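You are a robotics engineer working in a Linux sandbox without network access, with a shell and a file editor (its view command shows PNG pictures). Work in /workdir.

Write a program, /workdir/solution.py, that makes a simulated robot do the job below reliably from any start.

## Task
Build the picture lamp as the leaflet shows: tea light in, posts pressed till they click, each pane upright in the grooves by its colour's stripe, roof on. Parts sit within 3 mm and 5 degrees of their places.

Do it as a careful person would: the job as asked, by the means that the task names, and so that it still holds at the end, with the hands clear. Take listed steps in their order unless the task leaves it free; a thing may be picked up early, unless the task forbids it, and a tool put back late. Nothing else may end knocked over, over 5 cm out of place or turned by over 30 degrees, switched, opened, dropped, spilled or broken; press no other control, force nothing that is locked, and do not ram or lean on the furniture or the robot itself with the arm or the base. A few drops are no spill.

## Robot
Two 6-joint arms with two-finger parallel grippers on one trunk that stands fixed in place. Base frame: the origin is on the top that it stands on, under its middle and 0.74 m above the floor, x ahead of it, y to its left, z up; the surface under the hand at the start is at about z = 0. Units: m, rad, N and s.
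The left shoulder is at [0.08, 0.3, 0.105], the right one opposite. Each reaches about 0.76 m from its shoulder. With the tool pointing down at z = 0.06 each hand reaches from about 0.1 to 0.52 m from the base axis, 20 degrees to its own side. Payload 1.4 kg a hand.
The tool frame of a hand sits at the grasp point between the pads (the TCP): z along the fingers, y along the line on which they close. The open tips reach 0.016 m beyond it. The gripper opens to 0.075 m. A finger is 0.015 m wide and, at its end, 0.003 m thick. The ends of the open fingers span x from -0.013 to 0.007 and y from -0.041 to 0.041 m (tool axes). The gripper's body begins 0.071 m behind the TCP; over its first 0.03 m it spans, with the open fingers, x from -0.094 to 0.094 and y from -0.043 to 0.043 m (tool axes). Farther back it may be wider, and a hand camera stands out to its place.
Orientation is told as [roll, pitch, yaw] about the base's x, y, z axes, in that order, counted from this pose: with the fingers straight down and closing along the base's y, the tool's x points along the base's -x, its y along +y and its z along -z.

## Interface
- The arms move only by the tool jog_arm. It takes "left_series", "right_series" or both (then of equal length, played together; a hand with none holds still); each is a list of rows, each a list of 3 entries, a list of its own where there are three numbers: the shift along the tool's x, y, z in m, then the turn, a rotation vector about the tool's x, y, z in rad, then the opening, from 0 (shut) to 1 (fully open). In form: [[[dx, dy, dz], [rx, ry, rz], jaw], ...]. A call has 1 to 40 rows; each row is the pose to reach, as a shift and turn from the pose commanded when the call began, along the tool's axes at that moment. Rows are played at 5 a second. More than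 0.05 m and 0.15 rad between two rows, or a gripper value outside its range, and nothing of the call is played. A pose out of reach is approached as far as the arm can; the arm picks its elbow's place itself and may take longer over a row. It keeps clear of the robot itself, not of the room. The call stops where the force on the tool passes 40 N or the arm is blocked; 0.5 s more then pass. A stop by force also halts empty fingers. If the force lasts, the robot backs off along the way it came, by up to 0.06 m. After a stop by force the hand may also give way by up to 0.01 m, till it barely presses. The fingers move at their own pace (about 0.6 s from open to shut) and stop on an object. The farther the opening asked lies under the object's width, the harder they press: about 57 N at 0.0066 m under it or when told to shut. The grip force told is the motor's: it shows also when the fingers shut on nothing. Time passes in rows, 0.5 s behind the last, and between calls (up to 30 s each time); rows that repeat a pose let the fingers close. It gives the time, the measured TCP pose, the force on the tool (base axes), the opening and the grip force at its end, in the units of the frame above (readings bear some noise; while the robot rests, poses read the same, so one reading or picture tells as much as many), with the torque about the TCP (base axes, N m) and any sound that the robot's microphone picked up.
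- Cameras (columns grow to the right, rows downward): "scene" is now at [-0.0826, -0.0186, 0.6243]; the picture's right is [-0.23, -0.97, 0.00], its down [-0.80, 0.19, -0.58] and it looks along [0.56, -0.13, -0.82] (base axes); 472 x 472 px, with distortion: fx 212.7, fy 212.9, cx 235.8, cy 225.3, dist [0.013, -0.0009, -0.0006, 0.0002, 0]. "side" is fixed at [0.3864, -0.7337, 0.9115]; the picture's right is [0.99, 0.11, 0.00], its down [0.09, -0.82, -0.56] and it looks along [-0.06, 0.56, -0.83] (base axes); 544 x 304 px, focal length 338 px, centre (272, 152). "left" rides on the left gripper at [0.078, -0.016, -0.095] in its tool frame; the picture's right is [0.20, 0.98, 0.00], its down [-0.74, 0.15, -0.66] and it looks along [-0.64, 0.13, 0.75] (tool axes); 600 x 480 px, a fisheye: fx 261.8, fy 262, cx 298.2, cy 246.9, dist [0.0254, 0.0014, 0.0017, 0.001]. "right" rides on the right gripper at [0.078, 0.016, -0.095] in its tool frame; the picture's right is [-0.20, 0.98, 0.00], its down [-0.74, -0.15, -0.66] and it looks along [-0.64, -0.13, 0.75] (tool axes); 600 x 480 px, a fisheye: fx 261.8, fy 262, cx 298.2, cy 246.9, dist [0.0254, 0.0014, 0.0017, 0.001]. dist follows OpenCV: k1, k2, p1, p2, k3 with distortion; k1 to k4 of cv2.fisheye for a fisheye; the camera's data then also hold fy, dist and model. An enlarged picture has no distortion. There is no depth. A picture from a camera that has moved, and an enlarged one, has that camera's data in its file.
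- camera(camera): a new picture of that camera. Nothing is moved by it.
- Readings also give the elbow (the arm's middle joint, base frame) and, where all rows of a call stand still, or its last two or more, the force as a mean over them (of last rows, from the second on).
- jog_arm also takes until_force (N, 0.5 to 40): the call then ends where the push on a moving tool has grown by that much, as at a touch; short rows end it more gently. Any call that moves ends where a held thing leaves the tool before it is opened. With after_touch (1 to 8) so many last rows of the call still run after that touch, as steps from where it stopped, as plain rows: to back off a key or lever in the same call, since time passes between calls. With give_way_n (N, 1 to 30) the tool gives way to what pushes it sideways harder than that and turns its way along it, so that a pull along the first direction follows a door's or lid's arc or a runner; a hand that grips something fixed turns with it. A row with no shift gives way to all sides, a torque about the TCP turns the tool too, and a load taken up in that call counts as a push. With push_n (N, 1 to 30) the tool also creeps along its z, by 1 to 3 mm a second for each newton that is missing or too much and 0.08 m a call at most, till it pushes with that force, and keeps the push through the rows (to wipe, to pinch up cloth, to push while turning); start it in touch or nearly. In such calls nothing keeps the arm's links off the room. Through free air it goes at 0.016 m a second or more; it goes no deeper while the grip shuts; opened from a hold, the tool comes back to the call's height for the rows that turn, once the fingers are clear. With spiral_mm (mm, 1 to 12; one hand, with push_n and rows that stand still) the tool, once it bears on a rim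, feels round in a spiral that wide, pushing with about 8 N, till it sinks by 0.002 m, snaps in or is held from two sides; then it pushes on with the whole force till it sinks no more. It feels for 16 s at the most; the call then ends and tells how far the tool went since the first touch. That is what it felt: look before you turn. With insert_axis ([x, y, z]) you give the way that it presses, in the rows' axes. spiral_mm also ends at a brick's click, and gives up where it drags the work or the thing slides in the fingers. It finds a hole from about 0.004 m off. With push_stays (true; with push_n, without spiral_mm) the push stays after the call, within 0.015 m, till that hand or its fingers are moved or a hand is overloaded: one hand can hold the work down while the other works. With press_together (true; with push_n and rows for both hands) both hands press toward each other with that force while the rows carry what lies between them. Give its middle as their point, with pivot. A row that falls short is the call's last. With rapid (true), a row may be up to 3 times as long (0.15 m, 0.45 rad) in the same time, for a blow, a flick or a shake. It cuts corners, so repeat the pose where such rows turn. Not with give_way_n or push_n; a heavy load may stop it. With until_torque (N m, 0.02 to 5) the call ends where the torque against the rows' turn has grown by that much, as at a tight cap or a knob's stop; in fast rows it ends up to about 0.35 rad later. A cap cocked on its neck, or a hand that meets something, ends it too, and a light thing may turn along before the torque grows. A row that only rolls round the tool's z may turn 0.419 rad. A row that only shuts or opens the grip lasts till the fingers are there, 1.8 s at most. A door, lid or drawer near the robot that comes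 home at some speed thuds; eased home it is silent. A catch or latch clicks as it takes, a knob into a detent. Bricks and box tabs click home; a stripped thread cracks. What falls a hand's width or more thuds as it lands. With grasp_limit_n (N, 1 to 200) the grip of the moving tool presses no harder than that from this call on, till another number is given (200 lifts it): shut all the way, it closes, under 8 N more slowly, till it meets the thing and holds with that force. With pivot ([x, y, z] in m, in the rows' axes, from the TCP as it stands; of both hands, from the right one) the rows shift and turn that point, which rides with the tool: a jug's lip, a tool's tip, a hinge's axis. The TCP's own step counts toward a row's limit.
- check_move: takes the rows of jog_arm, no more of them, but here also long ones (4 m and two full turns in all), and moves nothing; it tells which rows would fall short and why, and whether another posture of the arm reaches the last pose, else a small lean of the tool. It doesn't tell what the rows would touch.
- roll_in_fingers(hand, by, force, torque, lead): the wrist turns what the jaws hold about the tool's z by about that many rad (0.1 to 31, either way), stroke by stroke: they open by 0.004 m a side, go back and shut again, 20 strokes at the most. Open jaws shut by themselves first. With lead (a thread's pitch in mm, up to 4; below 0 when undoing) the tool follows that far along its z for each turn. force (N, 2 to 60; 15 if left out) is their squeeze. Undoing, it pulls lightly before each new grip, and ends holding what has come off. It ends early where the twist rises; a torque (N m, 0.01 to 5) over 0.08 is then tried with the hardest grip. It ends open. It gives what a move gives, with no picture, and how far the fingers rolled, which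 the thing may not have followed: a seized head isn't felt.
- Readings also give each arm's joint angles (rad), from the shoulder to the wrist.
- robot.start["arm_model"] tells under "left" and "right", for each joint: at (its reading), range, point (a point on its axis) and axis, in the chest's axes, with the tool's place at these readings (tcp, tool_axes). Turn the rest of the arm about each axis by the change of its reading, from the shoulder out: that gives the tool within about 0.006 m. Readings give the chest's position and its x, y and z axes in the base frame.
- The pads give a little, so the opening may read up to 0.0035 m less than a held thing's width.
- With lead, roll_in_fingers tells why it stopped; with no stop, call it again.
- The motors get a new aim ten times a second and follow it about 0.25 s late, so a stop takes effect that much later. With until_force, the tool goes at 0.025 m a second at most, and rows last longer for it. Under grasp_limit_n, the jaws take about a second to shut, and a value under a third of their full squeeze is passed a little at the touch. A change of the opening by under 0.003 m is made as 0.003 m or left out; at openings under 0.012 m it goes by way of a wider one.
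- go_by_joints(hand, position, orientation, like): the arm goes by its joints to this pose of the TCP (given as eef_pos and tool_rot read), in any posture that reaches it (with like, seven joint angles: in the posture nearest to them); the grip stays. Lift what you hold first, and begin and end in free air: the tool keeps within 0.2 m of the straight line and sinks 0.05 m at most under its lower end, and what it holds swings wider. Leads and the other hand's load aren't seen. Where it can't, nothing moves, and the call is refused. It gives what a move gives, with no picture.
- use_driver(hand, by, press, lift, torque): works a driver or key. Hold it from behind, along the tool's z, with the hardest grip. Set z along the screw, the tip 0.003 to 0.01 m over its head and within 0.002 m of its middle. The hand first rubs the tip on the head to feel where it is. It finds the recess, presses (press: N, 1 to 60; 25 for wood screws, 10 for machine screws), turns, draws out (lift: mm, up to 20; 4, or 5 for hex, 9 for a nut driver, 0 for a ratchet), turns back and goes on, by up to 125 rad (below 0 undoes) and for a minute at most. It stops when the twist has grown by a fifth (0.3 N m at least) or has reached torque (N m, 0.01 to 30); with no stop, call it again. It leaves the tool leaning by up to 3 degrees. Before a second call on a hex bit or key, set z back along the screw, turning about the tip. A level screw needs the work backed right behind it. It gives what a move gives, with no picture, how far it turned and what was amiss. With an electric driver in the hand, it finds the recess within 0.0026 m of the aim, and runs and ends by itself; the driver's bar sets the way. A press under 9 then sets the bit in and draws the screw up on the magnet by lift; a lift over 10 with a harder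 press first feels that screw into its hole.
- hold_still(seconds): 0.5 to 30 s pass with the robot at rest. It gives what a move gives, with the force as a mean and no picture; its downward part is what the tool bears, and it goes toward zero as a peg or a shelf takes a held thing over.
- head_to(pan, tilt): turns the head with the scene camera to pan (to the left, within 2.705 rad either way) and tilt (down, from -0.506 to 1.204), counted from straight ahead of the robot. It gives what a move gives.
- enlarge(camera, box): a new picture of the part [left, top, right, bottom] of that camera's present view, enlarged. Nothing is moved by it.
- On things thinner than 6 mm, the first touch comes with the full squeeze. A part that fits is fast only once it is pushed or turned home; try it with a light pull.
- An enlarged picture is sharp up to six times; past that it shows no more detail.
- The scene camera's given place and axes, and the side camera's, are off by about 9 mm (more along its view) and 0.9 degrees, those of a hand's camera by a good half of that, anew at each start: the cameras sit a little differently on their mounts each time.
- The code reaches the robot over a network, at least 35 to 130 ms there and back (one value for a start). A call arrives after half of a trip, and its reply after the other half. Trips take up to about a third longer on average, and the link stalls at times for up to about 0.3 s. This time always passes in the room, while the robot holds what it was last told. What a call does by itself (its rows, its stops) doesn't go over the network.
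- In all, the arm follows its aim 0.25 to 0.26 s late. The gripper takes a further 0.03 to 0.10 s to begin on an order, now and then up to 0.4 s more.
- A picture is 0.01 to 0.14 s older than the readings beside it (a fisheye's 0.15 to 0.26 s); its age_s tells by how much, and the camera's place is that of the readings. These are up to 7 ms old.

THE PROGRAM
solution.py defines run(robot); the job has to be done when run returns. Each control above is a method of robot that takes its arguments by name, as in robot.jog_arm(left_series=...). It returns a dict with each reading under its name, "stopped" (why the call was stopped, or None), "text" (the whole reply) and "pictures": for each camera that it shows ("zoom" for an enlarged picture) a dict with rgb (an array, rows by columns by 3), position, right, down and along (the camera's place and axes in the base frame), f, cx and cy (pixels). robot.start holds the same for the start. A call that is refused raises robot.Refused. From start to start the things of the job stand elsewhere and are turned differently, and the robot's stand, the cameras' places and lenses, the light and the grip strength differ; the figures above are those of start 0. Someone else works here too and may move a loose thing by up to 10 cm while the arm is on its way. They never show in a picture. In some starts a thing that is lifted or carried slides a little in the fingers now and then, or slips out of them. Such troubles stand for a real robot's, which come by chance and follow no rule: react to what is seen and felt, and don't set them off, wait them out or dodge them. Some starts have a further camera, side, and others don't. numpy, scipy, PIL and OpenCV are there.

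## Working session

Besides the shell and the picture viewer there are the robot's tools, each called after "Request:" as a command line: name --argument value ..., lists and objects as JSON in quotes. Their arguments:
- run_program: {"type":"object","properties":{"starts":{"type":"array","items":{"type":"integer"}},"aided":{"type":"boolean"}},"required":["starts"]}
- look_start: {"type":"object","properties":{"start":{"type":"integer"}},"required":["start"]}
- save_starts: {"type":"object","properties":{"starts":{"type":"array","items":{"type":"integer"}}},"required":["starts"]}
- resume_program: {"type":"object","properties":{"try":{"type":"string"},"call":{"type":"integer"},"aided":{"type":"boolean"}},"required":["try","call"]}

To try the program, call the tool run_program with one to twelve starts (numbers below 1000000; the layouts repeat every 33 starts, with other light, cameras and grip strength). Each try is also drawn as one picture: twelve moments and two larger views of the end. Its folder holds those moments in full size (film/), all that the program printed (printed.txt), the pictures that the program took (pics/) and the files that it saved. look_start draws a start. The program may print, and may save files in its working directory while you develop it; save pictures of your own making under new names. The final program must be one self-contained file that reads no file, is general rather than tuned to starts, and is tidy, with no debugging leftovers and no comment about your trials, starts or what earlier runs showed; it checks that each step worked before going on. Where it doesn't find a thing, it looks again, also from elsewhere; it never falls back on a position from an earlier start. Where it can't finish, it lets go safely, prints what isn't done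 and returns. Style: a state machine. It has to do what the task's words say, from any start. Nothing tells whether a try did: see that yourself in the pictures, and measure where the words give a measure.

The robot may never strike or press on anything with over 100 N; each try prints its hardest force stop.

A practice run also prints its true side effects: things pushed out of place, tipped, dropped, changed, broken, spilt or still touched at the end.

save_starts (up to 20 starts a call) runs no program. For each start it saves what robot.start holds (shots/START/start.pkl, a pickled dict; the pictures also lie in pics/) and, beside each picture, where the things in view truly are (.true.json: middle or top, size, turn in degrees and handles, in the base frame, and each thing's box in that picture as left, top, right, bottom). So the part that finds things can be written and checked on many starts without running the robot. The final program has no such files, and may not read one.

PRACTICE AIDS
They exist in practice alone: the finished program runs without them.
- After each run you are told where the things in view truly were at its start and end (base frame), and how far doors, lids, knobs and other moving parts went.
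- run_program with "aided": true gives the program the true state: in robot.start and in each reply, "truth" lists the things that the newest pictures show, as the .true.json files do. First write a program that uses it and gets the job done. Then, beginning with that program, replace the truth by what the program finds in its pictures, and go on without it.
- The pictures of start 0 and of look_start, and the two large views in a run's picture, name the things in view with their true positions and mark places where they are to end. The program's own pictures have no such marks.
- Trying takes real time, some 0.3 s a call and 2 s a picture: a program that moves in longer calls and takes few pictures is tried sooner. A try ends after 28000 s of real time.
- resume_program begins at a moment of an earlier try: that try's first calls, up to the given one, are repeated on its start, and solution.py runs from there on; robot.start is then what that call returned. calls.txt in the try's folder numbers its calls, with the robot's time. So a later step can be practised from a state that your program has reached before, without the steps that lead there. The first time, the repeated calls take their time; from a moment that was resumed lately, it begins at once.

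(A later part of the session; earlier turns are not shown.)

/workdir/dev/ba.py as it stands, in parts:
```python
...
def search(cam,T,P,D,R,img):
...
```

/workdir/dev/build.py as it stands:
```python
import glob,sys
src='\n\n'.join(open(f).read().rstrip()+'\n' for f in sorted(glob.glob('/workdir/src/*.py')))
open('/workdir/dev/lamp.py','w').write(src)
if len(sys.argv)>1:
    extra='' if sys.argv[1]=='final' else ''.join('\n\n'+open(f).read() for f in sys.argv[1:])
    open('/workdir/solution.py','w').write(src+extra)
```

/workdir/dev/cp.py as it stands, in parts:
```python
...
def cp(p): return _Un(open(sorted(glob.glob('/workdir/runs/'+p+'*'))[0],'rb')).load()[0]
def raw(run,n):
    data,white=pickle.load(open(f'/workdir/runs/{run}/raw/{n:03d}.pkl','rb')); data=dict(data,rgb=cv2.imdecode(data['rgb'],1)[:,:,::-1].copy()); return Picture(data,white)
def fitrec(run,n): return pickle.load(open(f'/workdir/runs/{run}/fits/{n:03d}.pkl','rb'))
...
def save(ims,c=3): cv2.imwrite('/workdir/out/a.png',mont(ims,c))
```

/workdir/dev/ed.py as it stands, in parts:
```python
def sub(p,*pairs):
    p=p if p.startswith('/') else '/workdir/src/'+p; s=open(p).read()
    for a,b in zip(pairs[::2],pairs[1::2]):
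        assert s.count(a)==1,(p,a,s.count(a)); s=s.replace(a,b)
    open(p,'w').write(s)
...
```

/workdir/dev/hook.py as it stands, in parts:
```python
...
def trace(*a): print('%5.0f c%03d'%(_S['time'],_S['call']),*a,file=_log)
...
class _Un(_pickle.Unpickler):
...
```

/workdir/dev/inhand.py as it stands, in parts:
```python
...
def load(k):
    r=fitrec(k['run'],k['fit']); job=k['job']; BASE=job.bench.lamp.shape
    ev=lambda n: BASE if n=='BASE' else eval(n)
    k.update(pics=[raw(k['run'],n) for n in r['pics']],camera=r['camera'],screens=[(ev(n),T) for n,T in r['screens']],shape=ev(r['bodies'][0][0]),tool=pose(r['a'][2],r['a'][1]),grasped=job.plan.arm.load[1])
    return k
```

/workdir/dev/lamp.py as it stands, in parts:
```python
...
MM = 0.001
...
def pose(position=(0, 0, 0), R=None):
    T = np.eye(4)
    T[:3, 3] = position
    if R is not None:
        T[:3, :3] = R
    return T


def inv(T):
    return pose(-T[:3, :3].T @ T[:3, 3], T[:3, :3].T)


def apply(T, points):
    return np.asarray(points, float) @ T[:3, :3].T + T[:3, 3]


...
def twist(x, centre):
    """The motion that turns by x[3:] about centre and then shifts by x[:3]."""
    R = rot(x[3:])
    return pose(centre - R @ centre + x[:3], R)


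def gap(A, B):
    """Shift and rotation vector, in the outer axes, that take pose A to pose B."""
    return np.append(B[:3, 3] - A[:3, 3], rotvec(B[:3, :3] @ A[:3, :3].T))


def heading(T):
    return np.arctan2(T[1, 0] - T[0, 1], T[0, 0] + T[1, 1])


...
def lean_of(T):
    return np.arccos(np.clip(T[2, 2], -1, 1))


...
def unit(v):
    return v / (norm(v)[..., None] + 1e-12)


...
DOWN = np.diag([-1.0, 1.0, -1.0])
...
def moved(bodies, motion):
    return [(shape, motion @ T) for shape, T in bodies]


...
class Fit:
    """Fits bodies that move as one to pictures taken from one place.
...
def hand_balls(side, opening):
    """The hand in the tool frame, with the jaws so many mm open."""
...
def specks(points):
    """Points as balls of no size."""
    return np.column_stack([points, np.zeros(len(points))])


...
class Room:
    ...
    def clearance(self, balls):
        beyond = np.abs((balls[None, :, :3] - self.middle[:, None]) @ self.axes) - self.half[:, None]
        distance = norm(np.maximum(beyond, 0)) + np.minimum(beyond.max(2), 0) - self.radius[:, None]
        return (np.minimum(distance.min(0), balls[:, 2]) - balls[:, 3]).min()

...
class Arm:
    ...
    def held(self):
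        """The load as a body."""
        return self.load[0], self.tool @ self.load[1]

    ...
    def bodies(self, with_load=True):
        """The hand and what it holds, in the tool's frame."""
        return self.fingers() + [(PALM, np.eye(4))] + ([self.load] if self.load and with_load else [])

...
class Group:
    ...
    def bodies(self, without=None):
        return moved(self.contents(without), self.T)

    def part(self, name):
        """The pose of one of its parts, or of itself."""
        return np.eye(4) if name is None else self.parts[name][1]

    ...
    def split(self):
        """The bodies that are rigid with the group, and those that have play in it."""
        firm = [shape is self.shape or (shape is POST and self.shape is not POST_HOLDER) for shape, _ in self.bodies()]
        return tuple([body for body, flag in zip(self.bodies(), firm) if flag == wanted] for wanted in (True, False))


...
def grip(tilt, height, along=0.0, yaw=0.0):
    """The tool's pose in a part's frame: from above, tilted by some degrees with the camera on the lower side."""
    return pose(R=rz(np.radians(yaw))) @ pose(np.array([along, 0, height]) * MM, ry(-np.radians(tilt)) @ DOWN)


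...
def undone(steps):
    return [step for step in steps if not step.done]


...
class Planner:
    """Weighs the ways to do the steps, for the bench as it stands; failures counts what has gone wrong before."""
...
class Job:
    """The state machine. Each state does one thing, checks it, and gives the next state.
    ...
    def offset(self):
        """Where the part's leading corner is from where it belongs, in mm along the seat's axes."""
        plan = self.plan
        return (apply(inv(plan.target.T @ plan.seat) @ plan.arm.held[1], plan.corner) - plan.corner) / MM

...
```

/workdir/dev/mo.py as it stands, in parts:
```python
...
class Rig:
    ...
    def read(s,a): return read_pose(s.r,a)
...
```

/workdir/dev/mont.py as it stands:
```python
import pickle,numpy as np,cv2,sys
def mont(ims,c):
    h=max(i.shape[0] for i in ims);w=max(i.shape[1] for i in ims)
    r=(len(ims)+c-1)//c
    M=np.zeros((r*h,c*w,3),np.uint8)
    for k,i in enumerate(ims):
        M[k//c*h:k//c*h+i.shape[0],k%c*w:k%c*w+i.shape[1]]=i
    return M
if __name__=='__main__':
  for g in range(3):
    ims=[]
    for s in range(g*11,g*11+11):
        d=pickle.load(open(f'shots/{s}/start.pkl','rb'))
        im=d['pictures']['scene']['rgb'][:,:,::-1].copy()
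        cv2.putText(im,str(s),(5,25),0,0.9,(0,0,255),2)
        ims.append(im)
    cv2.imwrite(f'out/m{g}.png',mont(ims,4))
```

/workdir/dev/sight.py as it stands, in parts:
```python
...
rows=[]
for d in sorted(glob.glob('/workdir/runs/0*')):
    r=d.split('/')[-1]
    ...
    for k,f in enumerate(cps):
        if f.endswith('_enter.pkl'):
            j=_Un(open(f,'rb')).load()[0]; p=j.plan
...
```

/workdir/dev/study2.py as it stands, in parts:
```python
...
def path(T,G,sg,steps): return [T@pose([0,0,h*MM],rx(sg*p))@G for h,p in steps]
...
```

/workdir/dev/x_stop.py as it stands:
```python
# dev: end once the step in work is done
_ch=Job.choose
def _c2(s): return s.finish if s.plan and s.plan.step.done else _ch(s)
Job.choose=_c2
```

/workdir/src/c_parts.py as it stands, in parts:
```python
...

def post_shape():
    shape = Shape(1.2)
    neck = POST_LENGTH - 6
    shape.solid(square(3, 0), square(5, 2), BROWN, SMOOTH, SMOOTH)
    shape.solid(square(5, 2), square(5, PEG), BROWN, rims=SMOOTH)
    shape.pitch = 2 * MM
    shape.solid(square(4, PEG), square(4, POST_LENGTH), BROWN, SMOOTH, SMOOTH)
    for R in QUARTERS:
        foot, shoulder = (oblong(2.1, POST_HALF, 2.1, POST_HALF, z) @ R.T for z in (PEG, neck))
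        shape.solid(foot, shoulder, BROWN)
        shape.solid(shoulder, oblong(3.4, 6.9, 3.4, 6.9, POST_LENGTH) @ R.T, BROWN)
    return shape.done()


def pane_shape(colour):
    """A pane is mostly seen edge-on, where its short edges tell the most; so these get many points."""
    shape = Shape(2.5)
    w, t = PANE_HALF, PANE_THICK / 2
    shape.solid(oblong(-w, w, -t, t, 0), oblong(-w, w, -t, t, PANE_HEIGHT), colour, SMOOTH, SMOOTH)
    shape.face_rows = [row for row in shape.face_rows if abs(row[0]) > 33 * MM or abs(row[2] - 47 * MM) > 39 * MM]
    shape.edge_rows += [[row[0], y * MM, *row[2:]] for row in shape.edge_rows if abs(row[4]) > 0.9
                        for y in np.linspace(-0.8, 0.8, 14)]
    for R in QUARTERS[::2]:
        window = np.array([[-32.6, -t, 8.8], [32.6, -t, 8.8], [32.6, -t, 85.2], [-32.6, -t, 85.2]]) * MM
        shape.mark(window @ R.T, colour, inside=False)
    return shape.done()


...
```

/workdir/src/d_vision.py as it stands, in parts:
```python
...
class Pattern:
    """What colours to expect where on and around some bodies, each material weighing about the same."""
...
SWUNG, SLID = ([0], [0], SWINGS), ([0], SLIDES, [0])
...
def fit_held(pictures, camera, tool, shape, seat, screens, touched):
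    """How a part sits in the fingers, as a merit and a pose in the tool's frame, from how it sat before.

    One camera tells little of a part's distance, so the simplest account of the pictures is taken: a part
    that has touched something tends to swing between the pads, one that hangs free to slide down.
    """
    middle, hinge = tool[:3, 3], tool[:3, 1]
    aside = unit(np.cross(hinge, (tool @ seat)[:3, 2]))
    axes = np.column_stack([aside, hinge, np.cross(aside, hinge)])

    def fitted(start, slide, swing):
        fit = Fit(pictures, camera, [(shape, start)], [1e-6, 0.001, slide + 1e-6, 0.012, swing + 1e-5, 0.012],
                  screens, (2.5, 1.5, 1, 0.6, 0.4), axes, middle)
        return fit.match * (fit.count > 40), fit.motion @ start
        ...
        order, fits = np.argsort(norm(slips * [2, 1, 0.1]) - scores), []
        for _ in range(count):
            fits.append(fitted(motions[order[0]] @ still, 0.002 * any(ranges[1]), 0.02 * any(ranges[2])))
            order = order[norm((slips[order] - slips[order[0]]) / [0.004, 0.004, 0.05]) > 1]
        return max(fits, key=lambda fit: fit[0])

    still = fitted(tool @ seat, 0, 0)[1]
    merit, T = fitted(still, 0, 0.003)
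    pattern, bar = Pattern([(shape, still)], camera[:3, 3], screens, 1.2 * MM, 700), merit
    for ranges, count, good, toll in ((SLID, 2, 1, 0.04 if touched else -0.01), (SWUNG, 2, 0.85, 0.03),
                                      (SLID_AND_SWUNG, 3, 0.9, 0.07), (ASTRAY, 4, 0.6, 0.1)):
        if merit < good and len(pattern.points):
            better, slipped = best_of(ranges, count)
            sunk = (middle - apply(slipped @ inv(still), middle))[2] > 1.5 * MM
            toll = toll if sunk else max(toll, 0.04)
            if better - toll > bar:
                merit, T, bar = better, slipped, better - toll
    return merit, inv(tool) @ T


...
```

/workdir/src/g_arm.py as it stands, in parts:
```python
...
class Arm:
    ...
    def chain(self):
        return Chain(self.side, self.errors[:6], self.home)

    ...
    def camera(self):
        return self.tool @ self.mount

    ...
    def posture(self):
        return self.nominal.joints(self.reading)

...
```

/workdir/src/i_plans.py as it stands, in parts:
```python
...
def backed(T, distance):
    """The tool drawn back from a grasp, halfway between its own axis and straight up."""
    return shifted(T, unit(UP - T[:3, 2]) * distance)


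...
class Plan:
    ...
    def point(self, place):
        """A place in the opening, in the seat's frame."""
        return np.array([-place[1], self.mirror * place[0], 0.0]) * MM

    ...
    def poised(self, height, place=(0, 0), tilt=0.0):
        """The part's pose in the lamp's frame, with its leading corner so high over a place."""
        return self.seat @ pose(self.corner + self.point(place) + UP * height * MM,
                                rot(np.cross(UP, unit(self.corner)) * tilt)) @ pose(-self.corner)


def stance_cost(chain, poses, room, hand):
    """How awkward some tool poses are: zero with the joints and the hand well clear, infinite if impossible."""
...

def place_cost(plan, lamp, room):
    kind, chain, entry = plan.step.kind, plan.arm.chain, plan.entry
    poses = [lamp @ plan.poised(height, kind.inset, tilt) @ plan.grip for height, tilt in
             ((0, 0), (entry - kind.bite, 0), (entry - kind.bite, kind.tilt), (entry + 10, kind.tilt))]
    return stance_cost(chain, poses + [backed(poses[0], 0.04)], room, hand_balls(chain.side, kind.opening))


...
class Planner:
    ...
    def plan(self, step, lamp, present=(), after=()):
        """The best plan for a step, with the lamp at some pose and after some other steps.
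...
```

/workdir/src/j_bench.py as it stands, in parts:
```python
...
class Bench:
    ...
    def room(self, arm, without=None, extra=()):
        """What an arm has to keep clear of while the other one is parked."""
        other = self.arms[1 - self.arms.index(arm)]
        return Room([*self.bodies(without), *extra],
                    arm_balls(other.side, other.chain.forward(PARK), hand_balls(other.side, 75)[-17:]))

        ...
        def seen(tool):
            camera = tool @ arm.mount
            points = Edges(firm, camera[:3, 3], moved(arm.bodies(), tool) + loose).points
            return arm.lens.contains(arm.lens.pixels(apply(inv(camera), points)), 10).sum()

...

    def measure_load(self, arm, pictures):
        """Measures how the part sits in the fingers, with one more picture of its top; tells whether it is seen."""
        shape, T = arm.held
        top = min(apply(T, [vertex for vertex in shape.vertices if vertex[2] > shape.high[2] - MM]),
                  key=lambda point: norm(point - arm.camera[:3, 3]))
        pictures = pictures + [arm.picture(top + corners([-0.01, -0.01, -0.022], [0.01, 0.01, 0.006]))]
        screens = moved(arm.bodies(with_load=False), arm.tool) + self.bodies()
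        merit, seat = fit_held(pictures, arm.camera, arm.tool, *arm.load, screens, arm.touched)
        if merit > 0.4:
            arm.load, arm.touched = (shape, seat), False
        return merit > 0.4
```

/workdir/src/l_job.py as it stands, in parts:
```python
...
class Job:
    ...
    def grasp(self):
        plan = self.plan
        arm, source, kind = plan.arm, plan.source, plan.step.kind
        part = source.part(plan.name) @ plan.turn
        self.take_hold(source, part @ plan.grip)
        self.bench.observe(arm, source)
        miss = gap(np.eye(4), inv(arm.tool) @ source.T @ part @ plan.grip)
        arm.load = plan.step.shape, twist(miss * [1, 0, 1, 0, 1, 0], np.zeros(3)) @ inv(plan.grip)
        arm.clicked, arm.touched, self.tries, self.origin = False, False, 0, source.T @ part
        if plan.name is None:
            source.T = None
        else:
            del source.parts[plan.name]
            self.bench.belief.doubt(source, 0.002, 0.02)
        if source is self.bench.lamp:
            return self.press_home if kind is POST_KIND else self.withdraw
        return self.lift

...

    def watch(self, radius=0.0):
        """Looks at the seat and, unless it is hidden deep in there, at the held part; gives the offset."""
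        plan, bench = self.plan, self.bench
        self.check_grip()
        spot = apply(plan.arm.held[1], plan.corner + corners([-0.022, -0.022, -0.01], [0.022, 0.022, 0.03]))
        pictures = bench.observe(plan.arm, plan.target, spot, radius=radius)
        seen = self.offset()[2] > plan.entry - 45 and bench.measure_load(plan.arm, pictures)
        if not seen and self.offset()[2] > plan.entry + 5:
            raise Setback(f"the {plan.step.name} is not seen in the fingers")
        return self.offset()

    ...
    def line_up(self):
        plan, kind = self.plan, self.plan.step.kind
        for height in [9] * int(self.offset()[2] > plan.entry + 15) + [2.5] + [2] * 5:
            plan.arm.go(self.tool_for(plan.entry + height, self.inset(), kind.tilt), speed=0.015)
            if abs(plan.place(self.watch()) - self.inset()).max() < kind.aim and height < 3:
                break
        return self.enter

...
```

View /workdir/out/a.png

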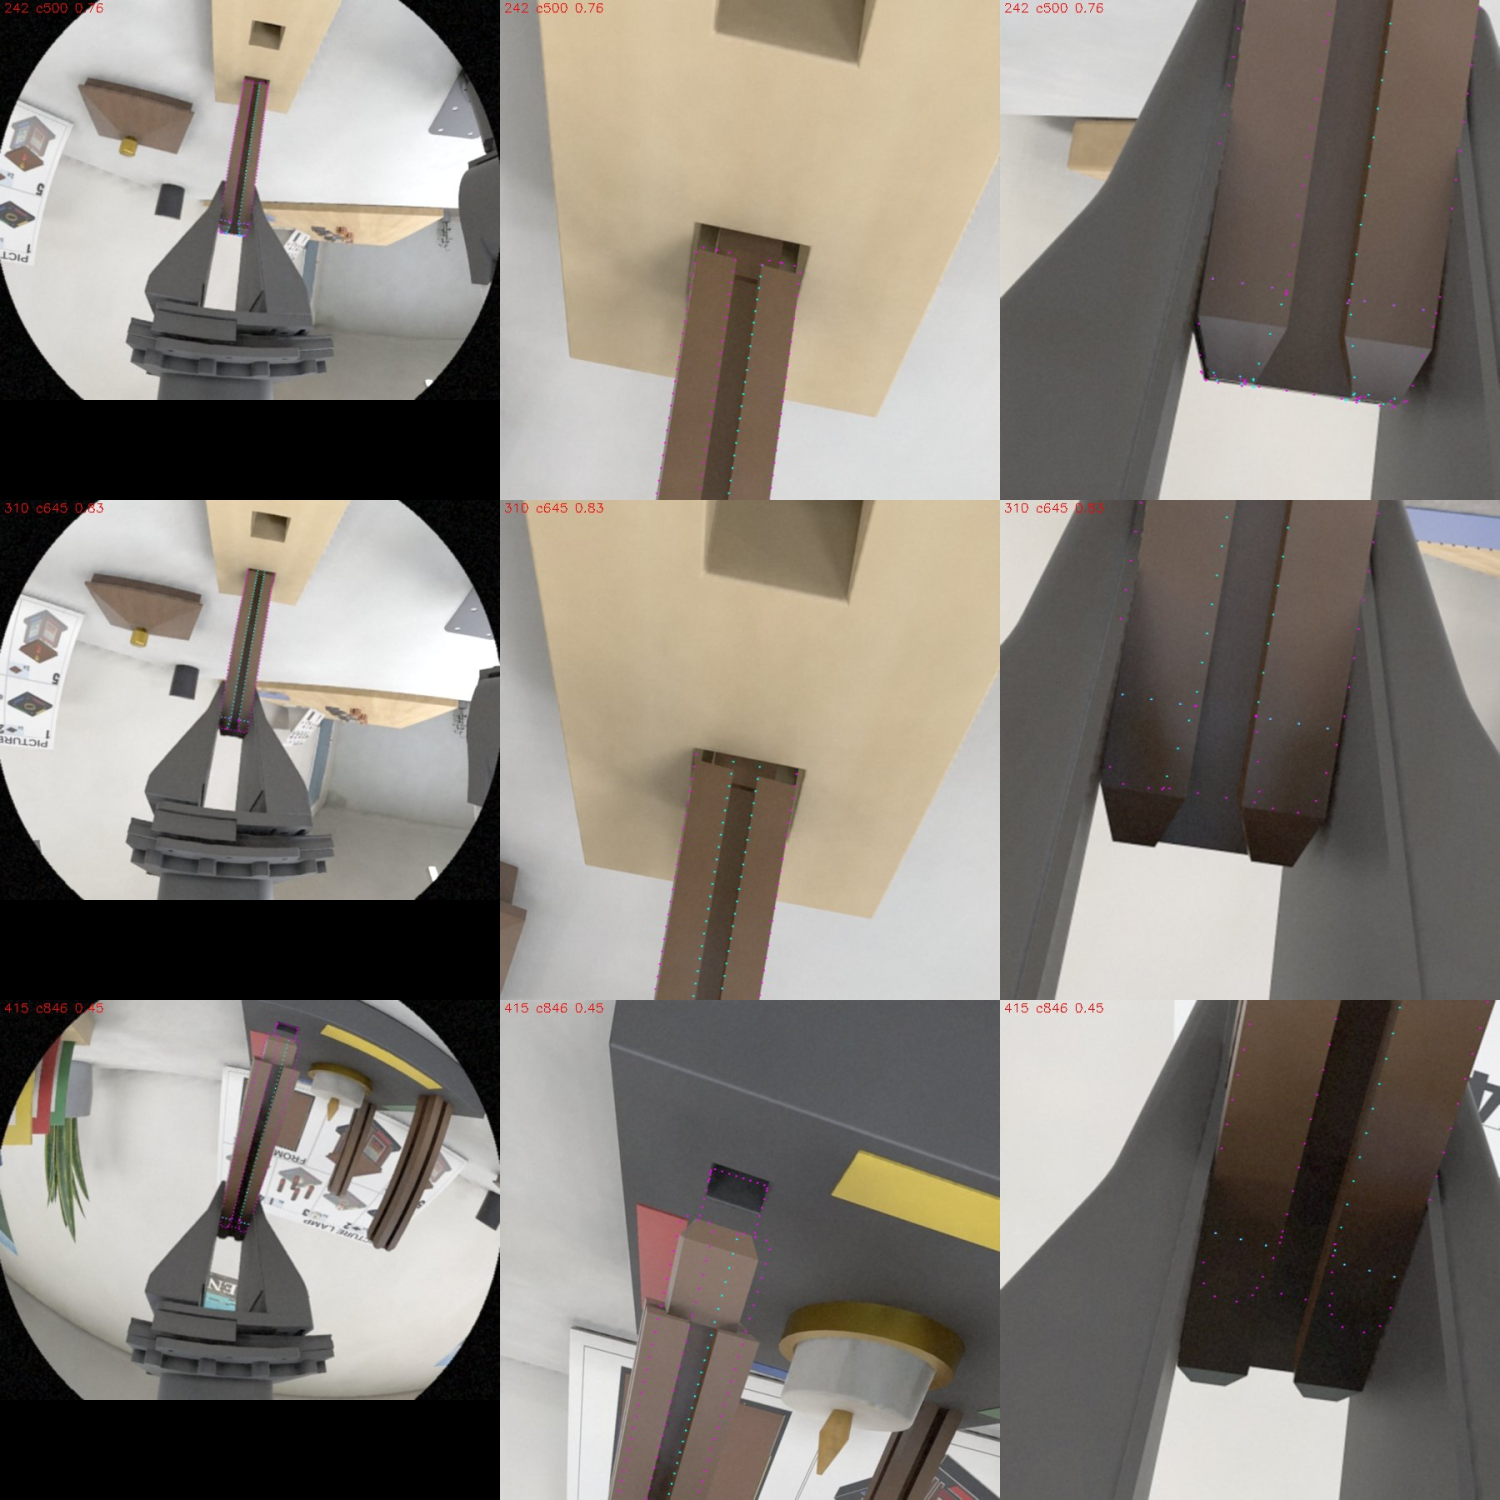

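```bash
cd /workdir && cat src/g_arm.py
```

```text
# ---------------------------------------------------------------- the arms

STROKE = 0.075
STIFFNESS = np.array([200, 200, 170, 38, 25, 15])


class Setback(Exception):
    """A step did not work out."""


class Arm:
    """One arm. Poses here are true ones; errors holds how far the readings are off.

    errors: six joint offsets, then a shift and a turn of the tool that hold only near its present posture.
    """

    def __init__(self, robot, side):
        self.robot, self.side, self.nominal, self.clicked = robot, side, NOMINAL[side], False
        self.note(robot.start)
        self.home = self.posture
        wide = robot.start["pictures"].get(side) or robot.camera(camera=side)["pictures"][side]
        self.lens, self.white = Lens(wide), table_colour(wide["rgb"])
        self.mount = self.given_mount = inv(self.reading) @ self.lens.T
        self.errors, self.jaw, self.command = np.zeros(12), STROKE, self.reading
        self.load, self.touched, self.finger_fit = None, False, 0.0

    def note(self, reply):
        turn = Rotation.from_euler("xyz", reply[f"{self.side}_tool_rot"]).as_matrix()
        self.reading = pose(reply[f"{self.side}_eef_pos"], turn @ DOWN)
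        self.opening, self.force = reply[f"{self.side}_opening"], np.array(reply[f"{self.side}_force"])
        self.torque = np.array(reply[f"{self.side}_wrist_torque"])
        self.clicked |= any(sound in str(reply.get("heard")) for sound in ("snap", "click"))
        return reply

    def true_pose(self, reading, errors):
        T = Chain(self.side, errors[:6], self.home).forward(self.nominal.joints(reading))
        return twist(errors[6:], T[:3, 3]) @ T

    @property
    def chain(self):
        return Chain(self.side, self.errors[:6], self.home)

    @property
    def tool(self):
        return self.true_pose(self.reading, self.errors)

    @property
    def aim(self):
        return self.true_pose(self.command, self.errors)

    @property
    def held(self):
        """The load as a body."""
        return self.load[0], self.tool @ self.load[1]

    @property
    def camera(self):
        return self.tool @ self.mount

    @property
    def posture(self):
        return self.nominal.joints(self.reading)

    def shift_load(self, shift):
        """Notes that the load is truly so far from where it was thought to be."""
        self.load = self.load[0], shifted(self.load[1], shift @ self.tool[:3, :3])

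    def reading_at(self, T):
        chain = self.chain
        q = chain.joints(chain.eased(pose(T[:3, 3] - self.errors[6:9], rot(-self.errors[9:]) @ T[:3, :3]), 0.005))
        return self.nominal.forward(np.clip(q, JOINT_LOW + 0.005, JOINT_HIGH - 0.005))

    def fingers(self):
        return [(shape, pose([0, sign * self.opening / 2, 0])) for sign, shape in FINGERS.items()]

    def bodies(self, with_load=True):
        """The hand and what it holds, in the tool's frame."""
        return self.fingers() + [(PALM, np.eye(4))] + ([self.load] if self.load and with_load else [])

    def balls(self):
        hand = hand_balls(self.side, round(max(self.jaw, self.opening) / MM))
        return hand if self.load is None else np.vstack([hand, load_balls(*self.load)])

    def play(self, poses, touching=False, **options):
        """Moves through the poses, one to a row, and gives the last reply.

        In free air, part of the distance by which the hand trails its last command is made up for.
        """
        self.touched |= touching
        if not touching:
            self.command = twist(0.6 * gap(self.command, self.reading), self.command[:3, 3]) @ self.command
        way = []
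        for A, B in itertools.pairwise([self.command, *map(self.reading_at, poses)]):
            step = gap(A, B)
            count = int(max(norm(step[:3]) / 0.048, norm(step[3:]) / 0.145)) + 1
            way += [twist(step * (k + 1) / count, A[:3, 3]) @ A for k in range(count)]
        for first in range(0, len(way), 40):
            aims = way[first:first + 40]
            rows = [[D[:3, 3].tolist(), rotvec(D[:3, :3]).tolist(), float(self.jaw / STROKE)]
                    for D in (inv(self.command) @ aim for aim in aims)]
            reply = self.note(self.robot.jog_arm(**{f"{self.side}_series": rows}, **options))
            if reply["stopped"] or any("out of reach" in key for key in reply):
                self.command = self.reading
                break
            self.command = aims[-1]
        return reply

    def follow(self, poses, speed=0.04, rest=2, **options):
        """Moves along closely spaced poses, by so many metres a row at most, starting and ending gently."""
        steps = [gap(A, B) for A, B in itertools.pairwise(poses)]
        way = np.cumsum([0] + [max(norm(step[:3]), norm(step[3:]) * 0.3, 1e-9) for step in steps])
        marks, stride = [0.0], 0.0
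        while marks[-1] < way[-1]:
            stride = min(speed, stride + 0.012, max(0.55 * (way[-1] - marks[-1]), 0.004))
            marks.append(min(marks[-1] + stride, way[-1]))
        rows = []
        for at in np.interp(marks[1:], way, np.arange(len(way))):
            k = min(int(at), len(steps) - 1)
            rows.append(twist(steps[k] * (at - k), poses[k][:3, 3]) @ poses[k])
        return self.play(rows + rows[-1:] * rest, **options)

    def go(self, *poses, **options):
        """Moves in straight lines through free air."""
        self.check(self.follow([self.tool, *poses], **options), poses[-1])

    def travel(self, goal, room):
        """Moves to some joint angles by a way that keeps clear of the room."""
        ways = (find_way(self.chain, self.posture, goal, room, self.balls(), margin) for margin in (0.035, 0.018, 0.01))
        way = next(filter(None, ways), None) if slack(goal) > -0.05 else None
        if way is None:
            raise Setback(f"there is no free way for the {self.side} arm")
        self.sweep(way)

    def sweep(self, way):
        """Moves through some joint angles."""
        angles = [a + (b - a) * t for a, b in itertools.pairwise(way)
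                  for t in np.linspace(0, 1, int(norm(b - a) / 0.05) + 2)[1:]]
        self.go(*map(self.chain.forward, angles))

    def check(self, reply, goal):
        if reply["stopped"] or norm(self.tool[:3, 3] - goal[:3, 3]) > 0.015:
            raise Setback(f"the {self.side} arm fell short: {reply['stopped'] or 'out of reach'}")

    def press(self, poses):
        """Moves through the poses while touching something."""
        if self.play(poses, touching=True)["stopped"]:
            raise Setback(f"the {self.side} hand has met too much resistance")

    def push(self, point, force, more):
        """Bends the soft joints so that the hand presses straight down at a point, by more than the present force."""
        down = np.append(-UP, np.cross(point - self.tool[:3, 3], -UP))
        wrench = down * more + 0.5 * (down * force + np.append(self.force, self.torque))
        forward, q = self.chain.forward, self.chain.joints(self.aim)
        J = np.stack([gap(forward(q), forward(q + step)) for step in np.eye(6) * 1e-6], 1) / 1e-6
        bend = J.T @ wrench / STIFFNESS
        return self.play([forward(q + bend * share) for share in (0.5, 1, 1)], touching=True)

    def pull(self, rise):
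        """Lifts the load a little; tells whether it comes free. One that is fast is eased back."""
        start = self.tool
        self.follow([start, shifted(start, UP * rise)], 0.008, touching=True)
        if self.force[2] > -9:
            return True
        self.follow([self.aim, start], 0.004, touching=True)
        return False

    def set_jaw(self, opening, **options):
        self.jaw = opening
        return self.play([self.aim], touching=True, **options)

    def picture(self, points=None):
        """A wide picture, or one enlarged round some points."""
        if points is None:
            data = self.robot.camera(camera=self.side)["pictures"][self.side]
        else:
            data = enlarged(self.robot, self.side, self.lens, apply(inv(self.camera), points))
        picture = Picture(data, self.white)
        self.reading = picture.T @ inv(self.given_mount)
        return picture

    def calibrate(self):
        """Finds the camera's true place on the hand from the sight of the open fingers."""
        spot = corners([-0.025, -0.052, -0.03], [0.015, 0.052, 0.024])
        picture = self.picture(apply(self.tool, spot))
        fingers, camera = self.fingers(), self.given_mount
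        slides = grid(0.012, 0.001, camera[:3, :3], np.arange(-12, 13, 3) * MM)
        guess = slides[Pattern(fingers, camera[:3, 3], margin=1.2 * MM).scores(picture, camera, slides).argmax()]
        fit = Fit([picture], camera, moved(fingers, guess), [0.005] * 3 + [0.002] * 3, centre=camera[:3, 3])
        if fit.support > max(self.finger_fit, 0.5):
            self.mount, self.finger_fit = inv(fit.motion @ guess) @ camera, fit.support
```

```bash
cd /workdir && cat > /tmp/e.py <<'E'
exec(open('/workdir/dev/ed.py').read())
sub('i_plans.py','''def place_cost(plan, lamp, room):
''','''def view_cost(point, eye, room):
    """How much stands between a camera and a point."""
    ray = point + np.outer(np.linspace(0.25, 0.9, 14), eye - point)
    return 1.5 * np.clip(1 - room.clearance(specks(ray)) / 0.01, 0, 1)


def place_cost(plan, lamp, room):
''','''    return stance_cost(chain, poses + [backed(poses[0], 0.04)], room, hand_balls(chain.side, kind.opening))
''','''    part = lamp @ plan.poised(entry)
    view = view_cost(apply(part, plan.corner), apply(part @ plan.grip, plan.arm.mount[:3, 3]), room)
    return view + stance_cost(chain, poses + [backed(poses[0], 0.04)], room, hand_balls(chain.side, kind.opening))
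''')
sub('d_vision.py','''    that has touched something tends to swing between the pads, one that hangs free to slide down.
''','''    that has touched something tends to swing between the pads, one that hangs free to slide down. A swing
    can be told only where the part's foot is in view.
''','''    pattern, bar = Pattern([(shape, still)], camera[:3, 3], screens, 1.2 * MM, 700), merit
''','''    pattern, bar = Pattern([(shape, still)], camera[:3, 3], screens, 1.2 * MM, 700), merit
    foot_seen = (apply(inv(still), pattern.points)[:, 2] < 15 * MM).sum() > 10
''','''        if merit < good and len(pattern.points):
''','''        if merit < good and len(pattern.points) and (foot_seen or ranges is SLID):
''')
sub('g_arm.py','self.load, self.touched, self.finger_fit = None, False, 0.0','self.load, self.grasped, self.touched, self.finger_fit = None, None, False, 0.0',
'''    errors: six joint offsets, then a shift and a turn of the tool that hold only near its present posture.
''','''    errors: six joint offsets, then a shift and a turn of the tool that hold only near its present posture.
    load: the shape and pose of what it holds, in the tool's frame. grasped: the same, as it was taken up.
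''')
sub('j_bench.py','''    def measure_load(self, arm, pictures):
        """Measures how the part sits in the fingers, with one more picture of its top; tells whether it is seen."""
''','''    def measure_load(self, arm, pictures, afresh):
        """Measures how the part sits in the fingers, with one more picture of its top; tells whether it is seen.

        afresh: whether to distrust what has been measured since the grasp.
        """
''','''        if merit > 0.4:
            arm.load''','''        if afresh:
            fresh = fit_held(pictures, arm.camera, arm.tool, *arm.grasped, screens, True)
            merit, seat = fresh if fresh[0] > merit - 0.08 else (merit, seat)
        if merit > 0.4:
            arm.load''')
sub('l_job.py','''        arm.load = plan.step.shape, twist(miss''','''        arm.load = arm.grasped = plan.step.shape, twist(miss''',
'def watch(self, radius=0.0):','def watch(self, radius=0.0, afresh=False):','bench.measure_load(plan.arm, pictures)','bench.measure_load(plan.arm, pictures, afresh)',
'''        self.watch()
        return self.line_up''','''        self.watch(afresh=self.tries % 3 == 0)
        return self.line_up''')
E
python3 /tmp/e.py && python3 dev/build.py && cat dev/plan_all.py && time python3 dev/plan_all.py 22 18
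```

```text
import os,sys,pickle,time; sys.path.insert(0,'/workdir/dev')
exec(open('/workdir/dev/lamp.py').read()); exec(open('/workdir/dev/aid.py').read())
class R:
    start=pickle.load(open('/workdir/shots/0/start.pkl','rb'))
for st in map(int,sys.argv[1:]) if sys.argv[1:] else range(33):
    job=Job(R); _fill(job,st); b=job.bench; b.belief.sighted=set(b.arms)
    for a in b.arms: a.errors[3]=np.radians(float(os.environ.get('WP',0)))
    pass; out=[]; t=time.time()
    for _ in range(20):
        try: state=job.choose()
        except Setback as e: out.append('FAIL '+str(e)); break
        if state==job.finish: break
        if state==job.turn_lamp:
            p=job.plan; b.lamp.T=turned(b.lamp.T,job.goal_turn); b.out=p.arm
            out.append('TURN%+.0f(%s%.1f)'%(np.degrees(job.goal_turn),p.arm.side[0],p.cost)); continue
        p=job.plan; b.out=p.arm; p.step.done=p.target is b.lamp; p.target.parts[p.slot]=(p.step.shape,p.seat)
        if not p.step.done: out.append('SHIFT%d>%d'%(p.name,p.slot))
        if p.name is None: p.step.source.T=None
        else: del p.step.source.parts[p.name]
        out.append('%s:%s%.0f%s/%.1f'%(p.step.name[0].upper() if p.step.kind is not PANE_KIND else p.step.name[0],p.arm.side[0],np.degrees(lean_of(p.grip@pose(R=DOWN))),'z%.0f'%(p.grip[2,3]*1000) if p.step.kind is PANE_KIND and abs(p.grip[2,3]-.08)>.001 else '',p.cost))
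    print('%2d'%st,*out,'%.0fs'%(time.time()-t),flush=True)
22 T:r20/0.6 P:r44/0.5 P:r30/0.2 P:r30/0.3 P:l37/0.9 g:r40z64/0.9 r:r30/0.1 TURN-21(r0.2) b:r40z64/0.9 y:r30/0.1 R:l40/0.7 46s
18 T:r10/0.3 P:r20/0.2 P:r20/0.1 P:r20/0.2 P:r10/0.4 r:r30/0.1 g:r20/0.3 TURN+21(r0.2) b:r30/0.1 y:r30/0.1 R:r30/0.2 36s
real	1m23.683s
user	1m23.198s
sys	0m0.159s
```

```bash
cd /workdir && ps aux --sort=-%cpu | head -4 | cut -c1-150; cat > /tmp/t.py <<'E'
exec(open('/workdir/dev/cp.py').read())
import time
for c in ('052_start286/cp/0256_choose','052_start286/cp/0198_choose','052_start286/cp/0132_choose','052_start286/cp/0081_choose'):
    j=cp(c); b=j.bench; t=time.time(); P=Planner(b,j.failures); st=undone(j.stages[1])
    for s in st:
        o=[]
        for pres in ((),[x for x in st if x is not s]):
            p=P.plan(s,b.lamp.T,pres); part=b.lamp.T@p.poised(p.entry)
            o.append('%s tilt %.0f slot %s cost %.2f view %.2f head %.0f'%(p.arm.side,np.degrees(lean_of(p.grip@pose(R=DOWN))),p.name,p.cost,view_cost(part[:3,3],apply(part@p.grip,p.arm.mount[:3,3]),P.room(p.arm,b.lamp.T,pres)),np.degrees(heading(part))))
        print(c[-12:],s.name,' | '.join(o))
    print('%.1f s'%(time.time()-t))
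E
python3 /tmp/t.py; grep cpu runs/052*/trace.txt | awk '{print $NF}' | xargs printf '%.0f '
```

```text
USER       PID %CPU %MEM    VSZ   RSS TTY      STAT START   TIME COMMAND
root         1  0.6  0.3  66200 13996 ?        S<Ll Jan03   5:07 /process_api --firecracker-init --addr 0.0.0.0:2024 --max-ws-buffer-size 32768 --bloc
root       406  0.4  0.0      0     0 ?        I    Jan03   3:35 [kdamond.0]
/0256_choose post 3 left tilt 37 slot 0 cost 0.61 view 0.00 head 2 | left tilt 37 slot 0 cost 0.61 view 0.00 head 2
0.3 s
/0198_choose post 2 right tilt 30 slot 2 cost 0.23 view 0.00 head 2 | right tilt 30 slot 2 cost 0.23 view 0.00 head 2
/0198_choose post 3 right tilt 30 slot 2 cost 0.21 view 0.00 head 2 | right tilt 30 slot 2 cost 0.21 view 0.00 head 2
0.3 s
/0132_choose post 2 right tilt 30 slot 3 cost 0.17 view 0.00 head 2 | right tilt 30 slot 3 cost 0.17 view 0.00 head 2
/0132_choose post 3 right tilt 30 slot 3 cost 0.15 view 0.00 head 2 | right tilt 30 slot 3 cost 0.15 view 0.00 head 2
/0132_choose post 4 right tilt 30 slot 3 cost 0.16 view 0.00 head 2 | right tilt 30 slot 3 cost 0.16 view 0.00 head 2
0.7 s
/0081_choose post 1 right tilt 44 slot 1 cost 0.53 view 0.00 head 2 | right tilt 44 slot 1 cost 0.69 view 0.16 head 2
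/0081_choose post 2 right tilt 30 slot 3 cost 0.17 view 0.00 head 2 | right tilt 30 slot 3 cost 0.17 view 0.00 head 2
/0081_choose post 3 right tilt 30 slot 3 cost 0.15 view 0.00 head 2 | right tilt 30 slot 3 cost 0.15 view 0.00 head 2
/0081_choose post 4 right tilt 30 slot 3 cost 0.16 view 0.00 head 2 | right tilt 30 slot 3 cost 0.16 view 0.00 head 2
2.1 s
177 126 155 121 182 167 208 140 132 142 428 109 
```

```bash
cd /workdir && cat > dev/x_old.py <<'E'
_wd=Job.withdraw
def _wd2(s):
    if not getattr(s.plan.arm,'grasped',None): s.plan.arm.grasped=_Un(open('/workdir/runs/052_start286/cp/0265_carry.pkl','rb')).load()[0].plan.arm.load
    return _wd(s)
Job.withdraw=_wd2
E
python3 dev/build.py dev/hook.py dev/x_stop.py dev/x_old.py; ls /workdir/runs/052_start286/cp/0265_carry.pkl /workdir/runs/052_start286/cp/0314_withdraw.pkl > dev/resume.txt; cat dev/resume.txt
```

```text
/workdir/runs/052_start286/cp/0265_carry.pkl
/workdir/runs/052_start286/cp/0314_withdraw.pkl
```

Request:
resume_program --try "052_start286" --call 265

```text
start 286: the program ran to its end; ended at 319 s after 42 calls; force stops 0; side effects: none; picture: runs/053_start286/film.png
truly, at the start (base frame, m): picture lamp base middle [0.472, -0.022, 0.013], turned 2.0 degrees; electric tea light middle [0.172, -0.019, 0.018], turned -116.0 degrees; red picture pane middle [0.425, -0.265, 0.054], turned -120.0 degrees; blue picture pane middle [0.355, -0.225, 0.054], turned -120.0 degrees; green picture pane middle [0.464, -0.287, 0.054], turned -120.0 degrees; yellow picture pane middle [0.391, -0.246, 0.054], turned -120.0 degrees; picture lamp roof middle [0.431, 0.323, 0.028], turned 42.0 degrees; corner post middle [0.253, 0.289, 0.06], turned -118.0 degrees; corner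 post middle [0.232, 0.249, 0.06], turned -118.0 degrees; corner post middle [0.211, 0.21, 0.06], turned -118.0 degrees; corner post middle [0.189, 0.17, 0.06], turned -118.0 degrees; pane holder middle [0.408, -0.255, 0.012], turned -120.0 degrees; post holder middle [0.221, 0.23, 0.015], turned -118.0 degrees; picture lamp leaflet middle [0.695, 0.094, 0.133], turned -79.0 degrees
truly, at the end (base frame, m): picture lamp base middle [0.473, -0.022, 0.013], turned 2.0 degrees; electric tea light middle [0.472, -0.022, 0.037], turned -141.0 degrees; red picture pane middle [0.425, -0.265, 0.054], turned -120.0 degrees; blue picture pane middle [0.355, -0.225, 0.054], turned -120.0 degrees; green picture pane middle [0.464, -0.287, 0.054], turned -120.0 degrees; yellow picture pane middle [0.391, -0.246, 0.054], turned -120.0 degrees; picture lamp roof middle [0.431, 0.323, 0.028], turned 42.0 degrees; corner post middle [0.427, -0.072, 0.064], turned 90.0 degrees; corner post middle [0.519, 0.028, 0.064], turned -178.0 degrees; corner post middle [0.423, 0.024, 0.064], turned -178.0 degrees; corner post middle [0.523, -0.068, 0.064], turned -177.0 degrees; pane holder middle [0.408, -0.255, 0.012], turned -120.0 degrees; post holder middle [0.221, 0.23, 0.015], turned -118.0 degrees
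Not done: blue pane, green pane, yellow pane, red pane, roof ().
```

Request:
resume_program --try "052_start286" --call 314

```text
start 286: the program ran to its end; ended at 317 s after 1 calls; force stops 0; side effects: gr post1 is still touched; picture: runs/054_start286/film.png
truly, at the start (base frame, m): picture lamp base middle [0.472, -0.022, 0.013], turned 2.0 degrees; electric tea light middle [0.172, -0.019, 0.018], turned -116.0 degrees; red picture pane middle [0.425, -0.265, 0.054], turned -120.0 degrees; blue picture pane middle [0.355, -0.225, 0.054], turned -120.0 degrees; green picture pane middle [0.464, -0.287, 0.054], turned -120.0 degrees; yellow picture pane middle [0.391, -0.246, 0.054], turned -120.0 degrees; picture lamp roof middle [0.431, 0.323, 0.028], turned 42.0 degrees; corner post middle [0.253, 0.289, 0.06], turned -118.0 degrees; corner post middle [0.232, 0.249, 0.06], turned -118.0 degrees; corner post middle [0.211, 0.21, 0.06], turned -118.0 degrees; corner post middle [0.189, 0.17, 0.06], turned -118.0 degrees; pane holder middle [0.408, -0.255, 0.012], turned -120.0 degrees; post holder middle [0.221, 0.23, 0.015], turned -118.0 degrees; picture lamp leaflet middle [0.695, 0.094, 0.133], turned -79.0 degrees
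truly, at the end (base frame, m): picture lamp base middle [0.473, -0.022, 0.013], turned 2.0 degrees; electric tea light middle [0.472, -0.022, 0.037], turned -141.0 degrees; red picture pane middle [0.425, -0.265, 0.054], turned -120.0 degrees; blue picture pane middle [0.355, -0.225, 0.054], turned -120.0 degrees; green picture pane middle [0.464, -0.287, 0.054], turned -120.0 degrees; yellow picture pane middle [0.391, -0.246, 0.054], turned -120.0 degrees; picture lamp roof middle [0.431, 0.323, 0.028], turned 42.0 degrees; corner post middle [0.427, -0.075, 0.074], turned 91.0 degrees; corner post middle [0.519, 0.028, 0.064], turned -178.0 degrees; corner post middle [0.423, 0.024, 0.064], turned -178.0 degrees; corner post middle [0.523, -0.068, 0.064], turned -177.0 degrees; pane holder middle [0.408, -0.255, 0.012], turned -120.0 degrees; picture lamp leaflet middle [0.695, 0.094, 0.133], turned -79.0 degrees; post holder middle [0.221, 0.23, 0.015], turned -118.0 degrees
DEV TypeError("run.<locals>.<lambda>() missing 1 required positional argument: 'r'")
```

```bash
cd /workdir && for r in 053 054; do echo $r; grep -v '   fit\|   kf\|find pic' runs/${r}_*/trace.txt | awk '/watch/{w=$0; next} /== (enter|withdraw)/{print substr(w,1,200)" >"$4; next} /line_up/{next} {print}' | sed 's/rot \[[^]]*\]//; s/lag \[[^]]*\]//; s/  */ /g' | cut -c1-135 | head -24; done
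```

```text
053
 0 c265 == carry
 288 c273 SLIP [ 0.0 0.1 1.3 | -0.3 0.0 -0.3] 0.83 
 291 c277 SLIP [ -0.0 -0.1 -2.3 | 0.0 0.0 0.3] 0.71 
 293 c281 watch [-0.4 0.5 12. ] F [1.8 1.6 0.9] inhand [ 1.6 0.4 1.4 | -1.0 0.1 -1.2] open 15.1 >enter
 304 c296 == lower
 306 c300 == press_home
 309 c302 jog left 3 {} F [-6.8, 6.0, 10.1] open 0.0151 {'heard': 'snap'}
 311 c303 == release
 312 c304 jog left 1 {'grasp_limit_n': 200} F [-4.5, 3.2, -0.5] open 0.0361 {}
 314 c305 == finish
 319 c306 cpu 8.101858906
054
 0 c314 Traceback (most recent call last):
 File "solution.py", line 2311, in run
 _run(_S['robot'])
 ~~~~^^^^^^^^^^^^^
 File "solution.py", line 2194, in run
 state = state()
 File "solution.py", line 2325, in _wd2
 if not getattr(s.plan.arm,'grasped',None): s.plan.arm.grasped=_Un(open('/workdir/runs/052_start286/cp/0265_carry.pkl','rb')).load()[0]
 ~~~~~~~~~~~~~~~~~~~~~~~~~~~~~~~~~~~~~~~~~~~~~~~~~~~~~~~~~~~~~~~~~~~^^
TypeError: run.<locals>.<lambda>() missing 1 required positional argument: 'r'

 0 c314 cpu 0.018803609
```

```bash
cd /workdir && cat > dev/neck.py <<'E'
exec(open('/workdir/dev/cp.py').read())
import inspect,re
src=open('/workdir/src/c_parts.py').read(); src=src[src.index('def post_shape'):src.index('def pane_shape')]
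def variant(n):
    g=dict(globals()); exec(re.sub(r'POST_LENGTH - \d+','POST_LENGTH - %g'%n,src),g); return g['post_shape']()
V={n:variant(n) for n in (3,3.5,4,4.5,5,6)}
rows=[]
for d in sorted(glob.glob('/workdir/runs/0*')):
    r=d.split('/')[-1]
    if r[:3] not in sys.argv[1:] or r.endswith('286'): continue
    recs={}
    for l in open(d+'/trace.txt'):
        m=re.search(r'c(\d+)    fit (\d+)',l)
        if m: recs[int(m[1])]=int(m[2])
    cps=sorted(glob.glob(d+'/cp/*'),key=os.path.getmtime)
    for k,f in enumerate(cps):
        if f.endswith('_press_home.pkl') and cps[k-2].endswith('_enter.pkl') and cps[k-4].endswith('carry.pkl'):
            j=_Un(open(cps[k-2],'rb')).load()[0]; arm=j.plan.arm; e=_Un(open(f,'rb')).load()[0]
            rec=fitrec(r,recs[int(os.path.basename(cps[k-2])[:4])]); pics=[raw(r,n) for n in rec['pics']]
            tool,cam=arm.tool,arm.camera; T=arm.held[1]; screens=moved(arm.bodies(with_load=False),tool)+j.bench.bodies()
            hinge=tool[:3,1]; aside=unit(np.cross(hinge,T[:3,2])); axes=np.column_stack([aside,hinge,np.cross(aside,hinge)])
            row=[*e.offset()]
            for n,sh in V.items():
                fit=Fit(pics,cam,[(sh,T)],[1e-6,.001,.002,.012,.02,.012],screens,(2.5,1.5,1,.6,.4),axes,tool[:3,3])
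                g=gap(np.eye(4),inv(T)@fit.motion@T); row+=[fit.match,g[0]*1000,g[2]*1000]
            rows.append(row)
A=np.array(rows); np.save('/tmp/neck.npy',A); print(len(A),'seated offset',A[:,:3].mean(0),A[:,:3].std(0))
for k,n in enumerate(V):
    B=A[:,3+3*k:6+3*k]; print(n,'match,dx,dz',B.mean(0).round(3),B.std(0),'x err free',(A[:,0]+B[:,1]).mean().round(2),(A[:,0]+B[:,1]).std().round(2))
E
time python3 dev/neck.py 047 052
```

```text
84 seated offset [-0.02 -0.05  1.43] [0.41 0.28 0.46]
3 match,dx,dz [ 0.83  0.12 -0.15] [0.04 0.33 0.42] x err free 0.11 0.41
3.5 match,dx,dz [ 0.84  0.21 -0.26] [0.05 0.28 0.36] x err free 0.2 0.4
4 match,dx,dz [ 0.86  0.08 -0.09] [0.05 0.37 0.46] x err free 0.06 0.39
4.5 match,dx,dz [ 0.85 -0.08  0.12] [0.05 0.4  0.51] x err free -0.1 0.42
5 match,dx,dz [ 0.83 -0.15  0.2 ] [0.05 0.34 0.43] x err free -0.17 0.44
6 match,dx,dz [ 0.83 -0.07  0.1 ] [0.05 0.27 0.33] x err free -0.08 0.42
real	0m43.012s
user	0m42.332s
sys	0m0.310s
```

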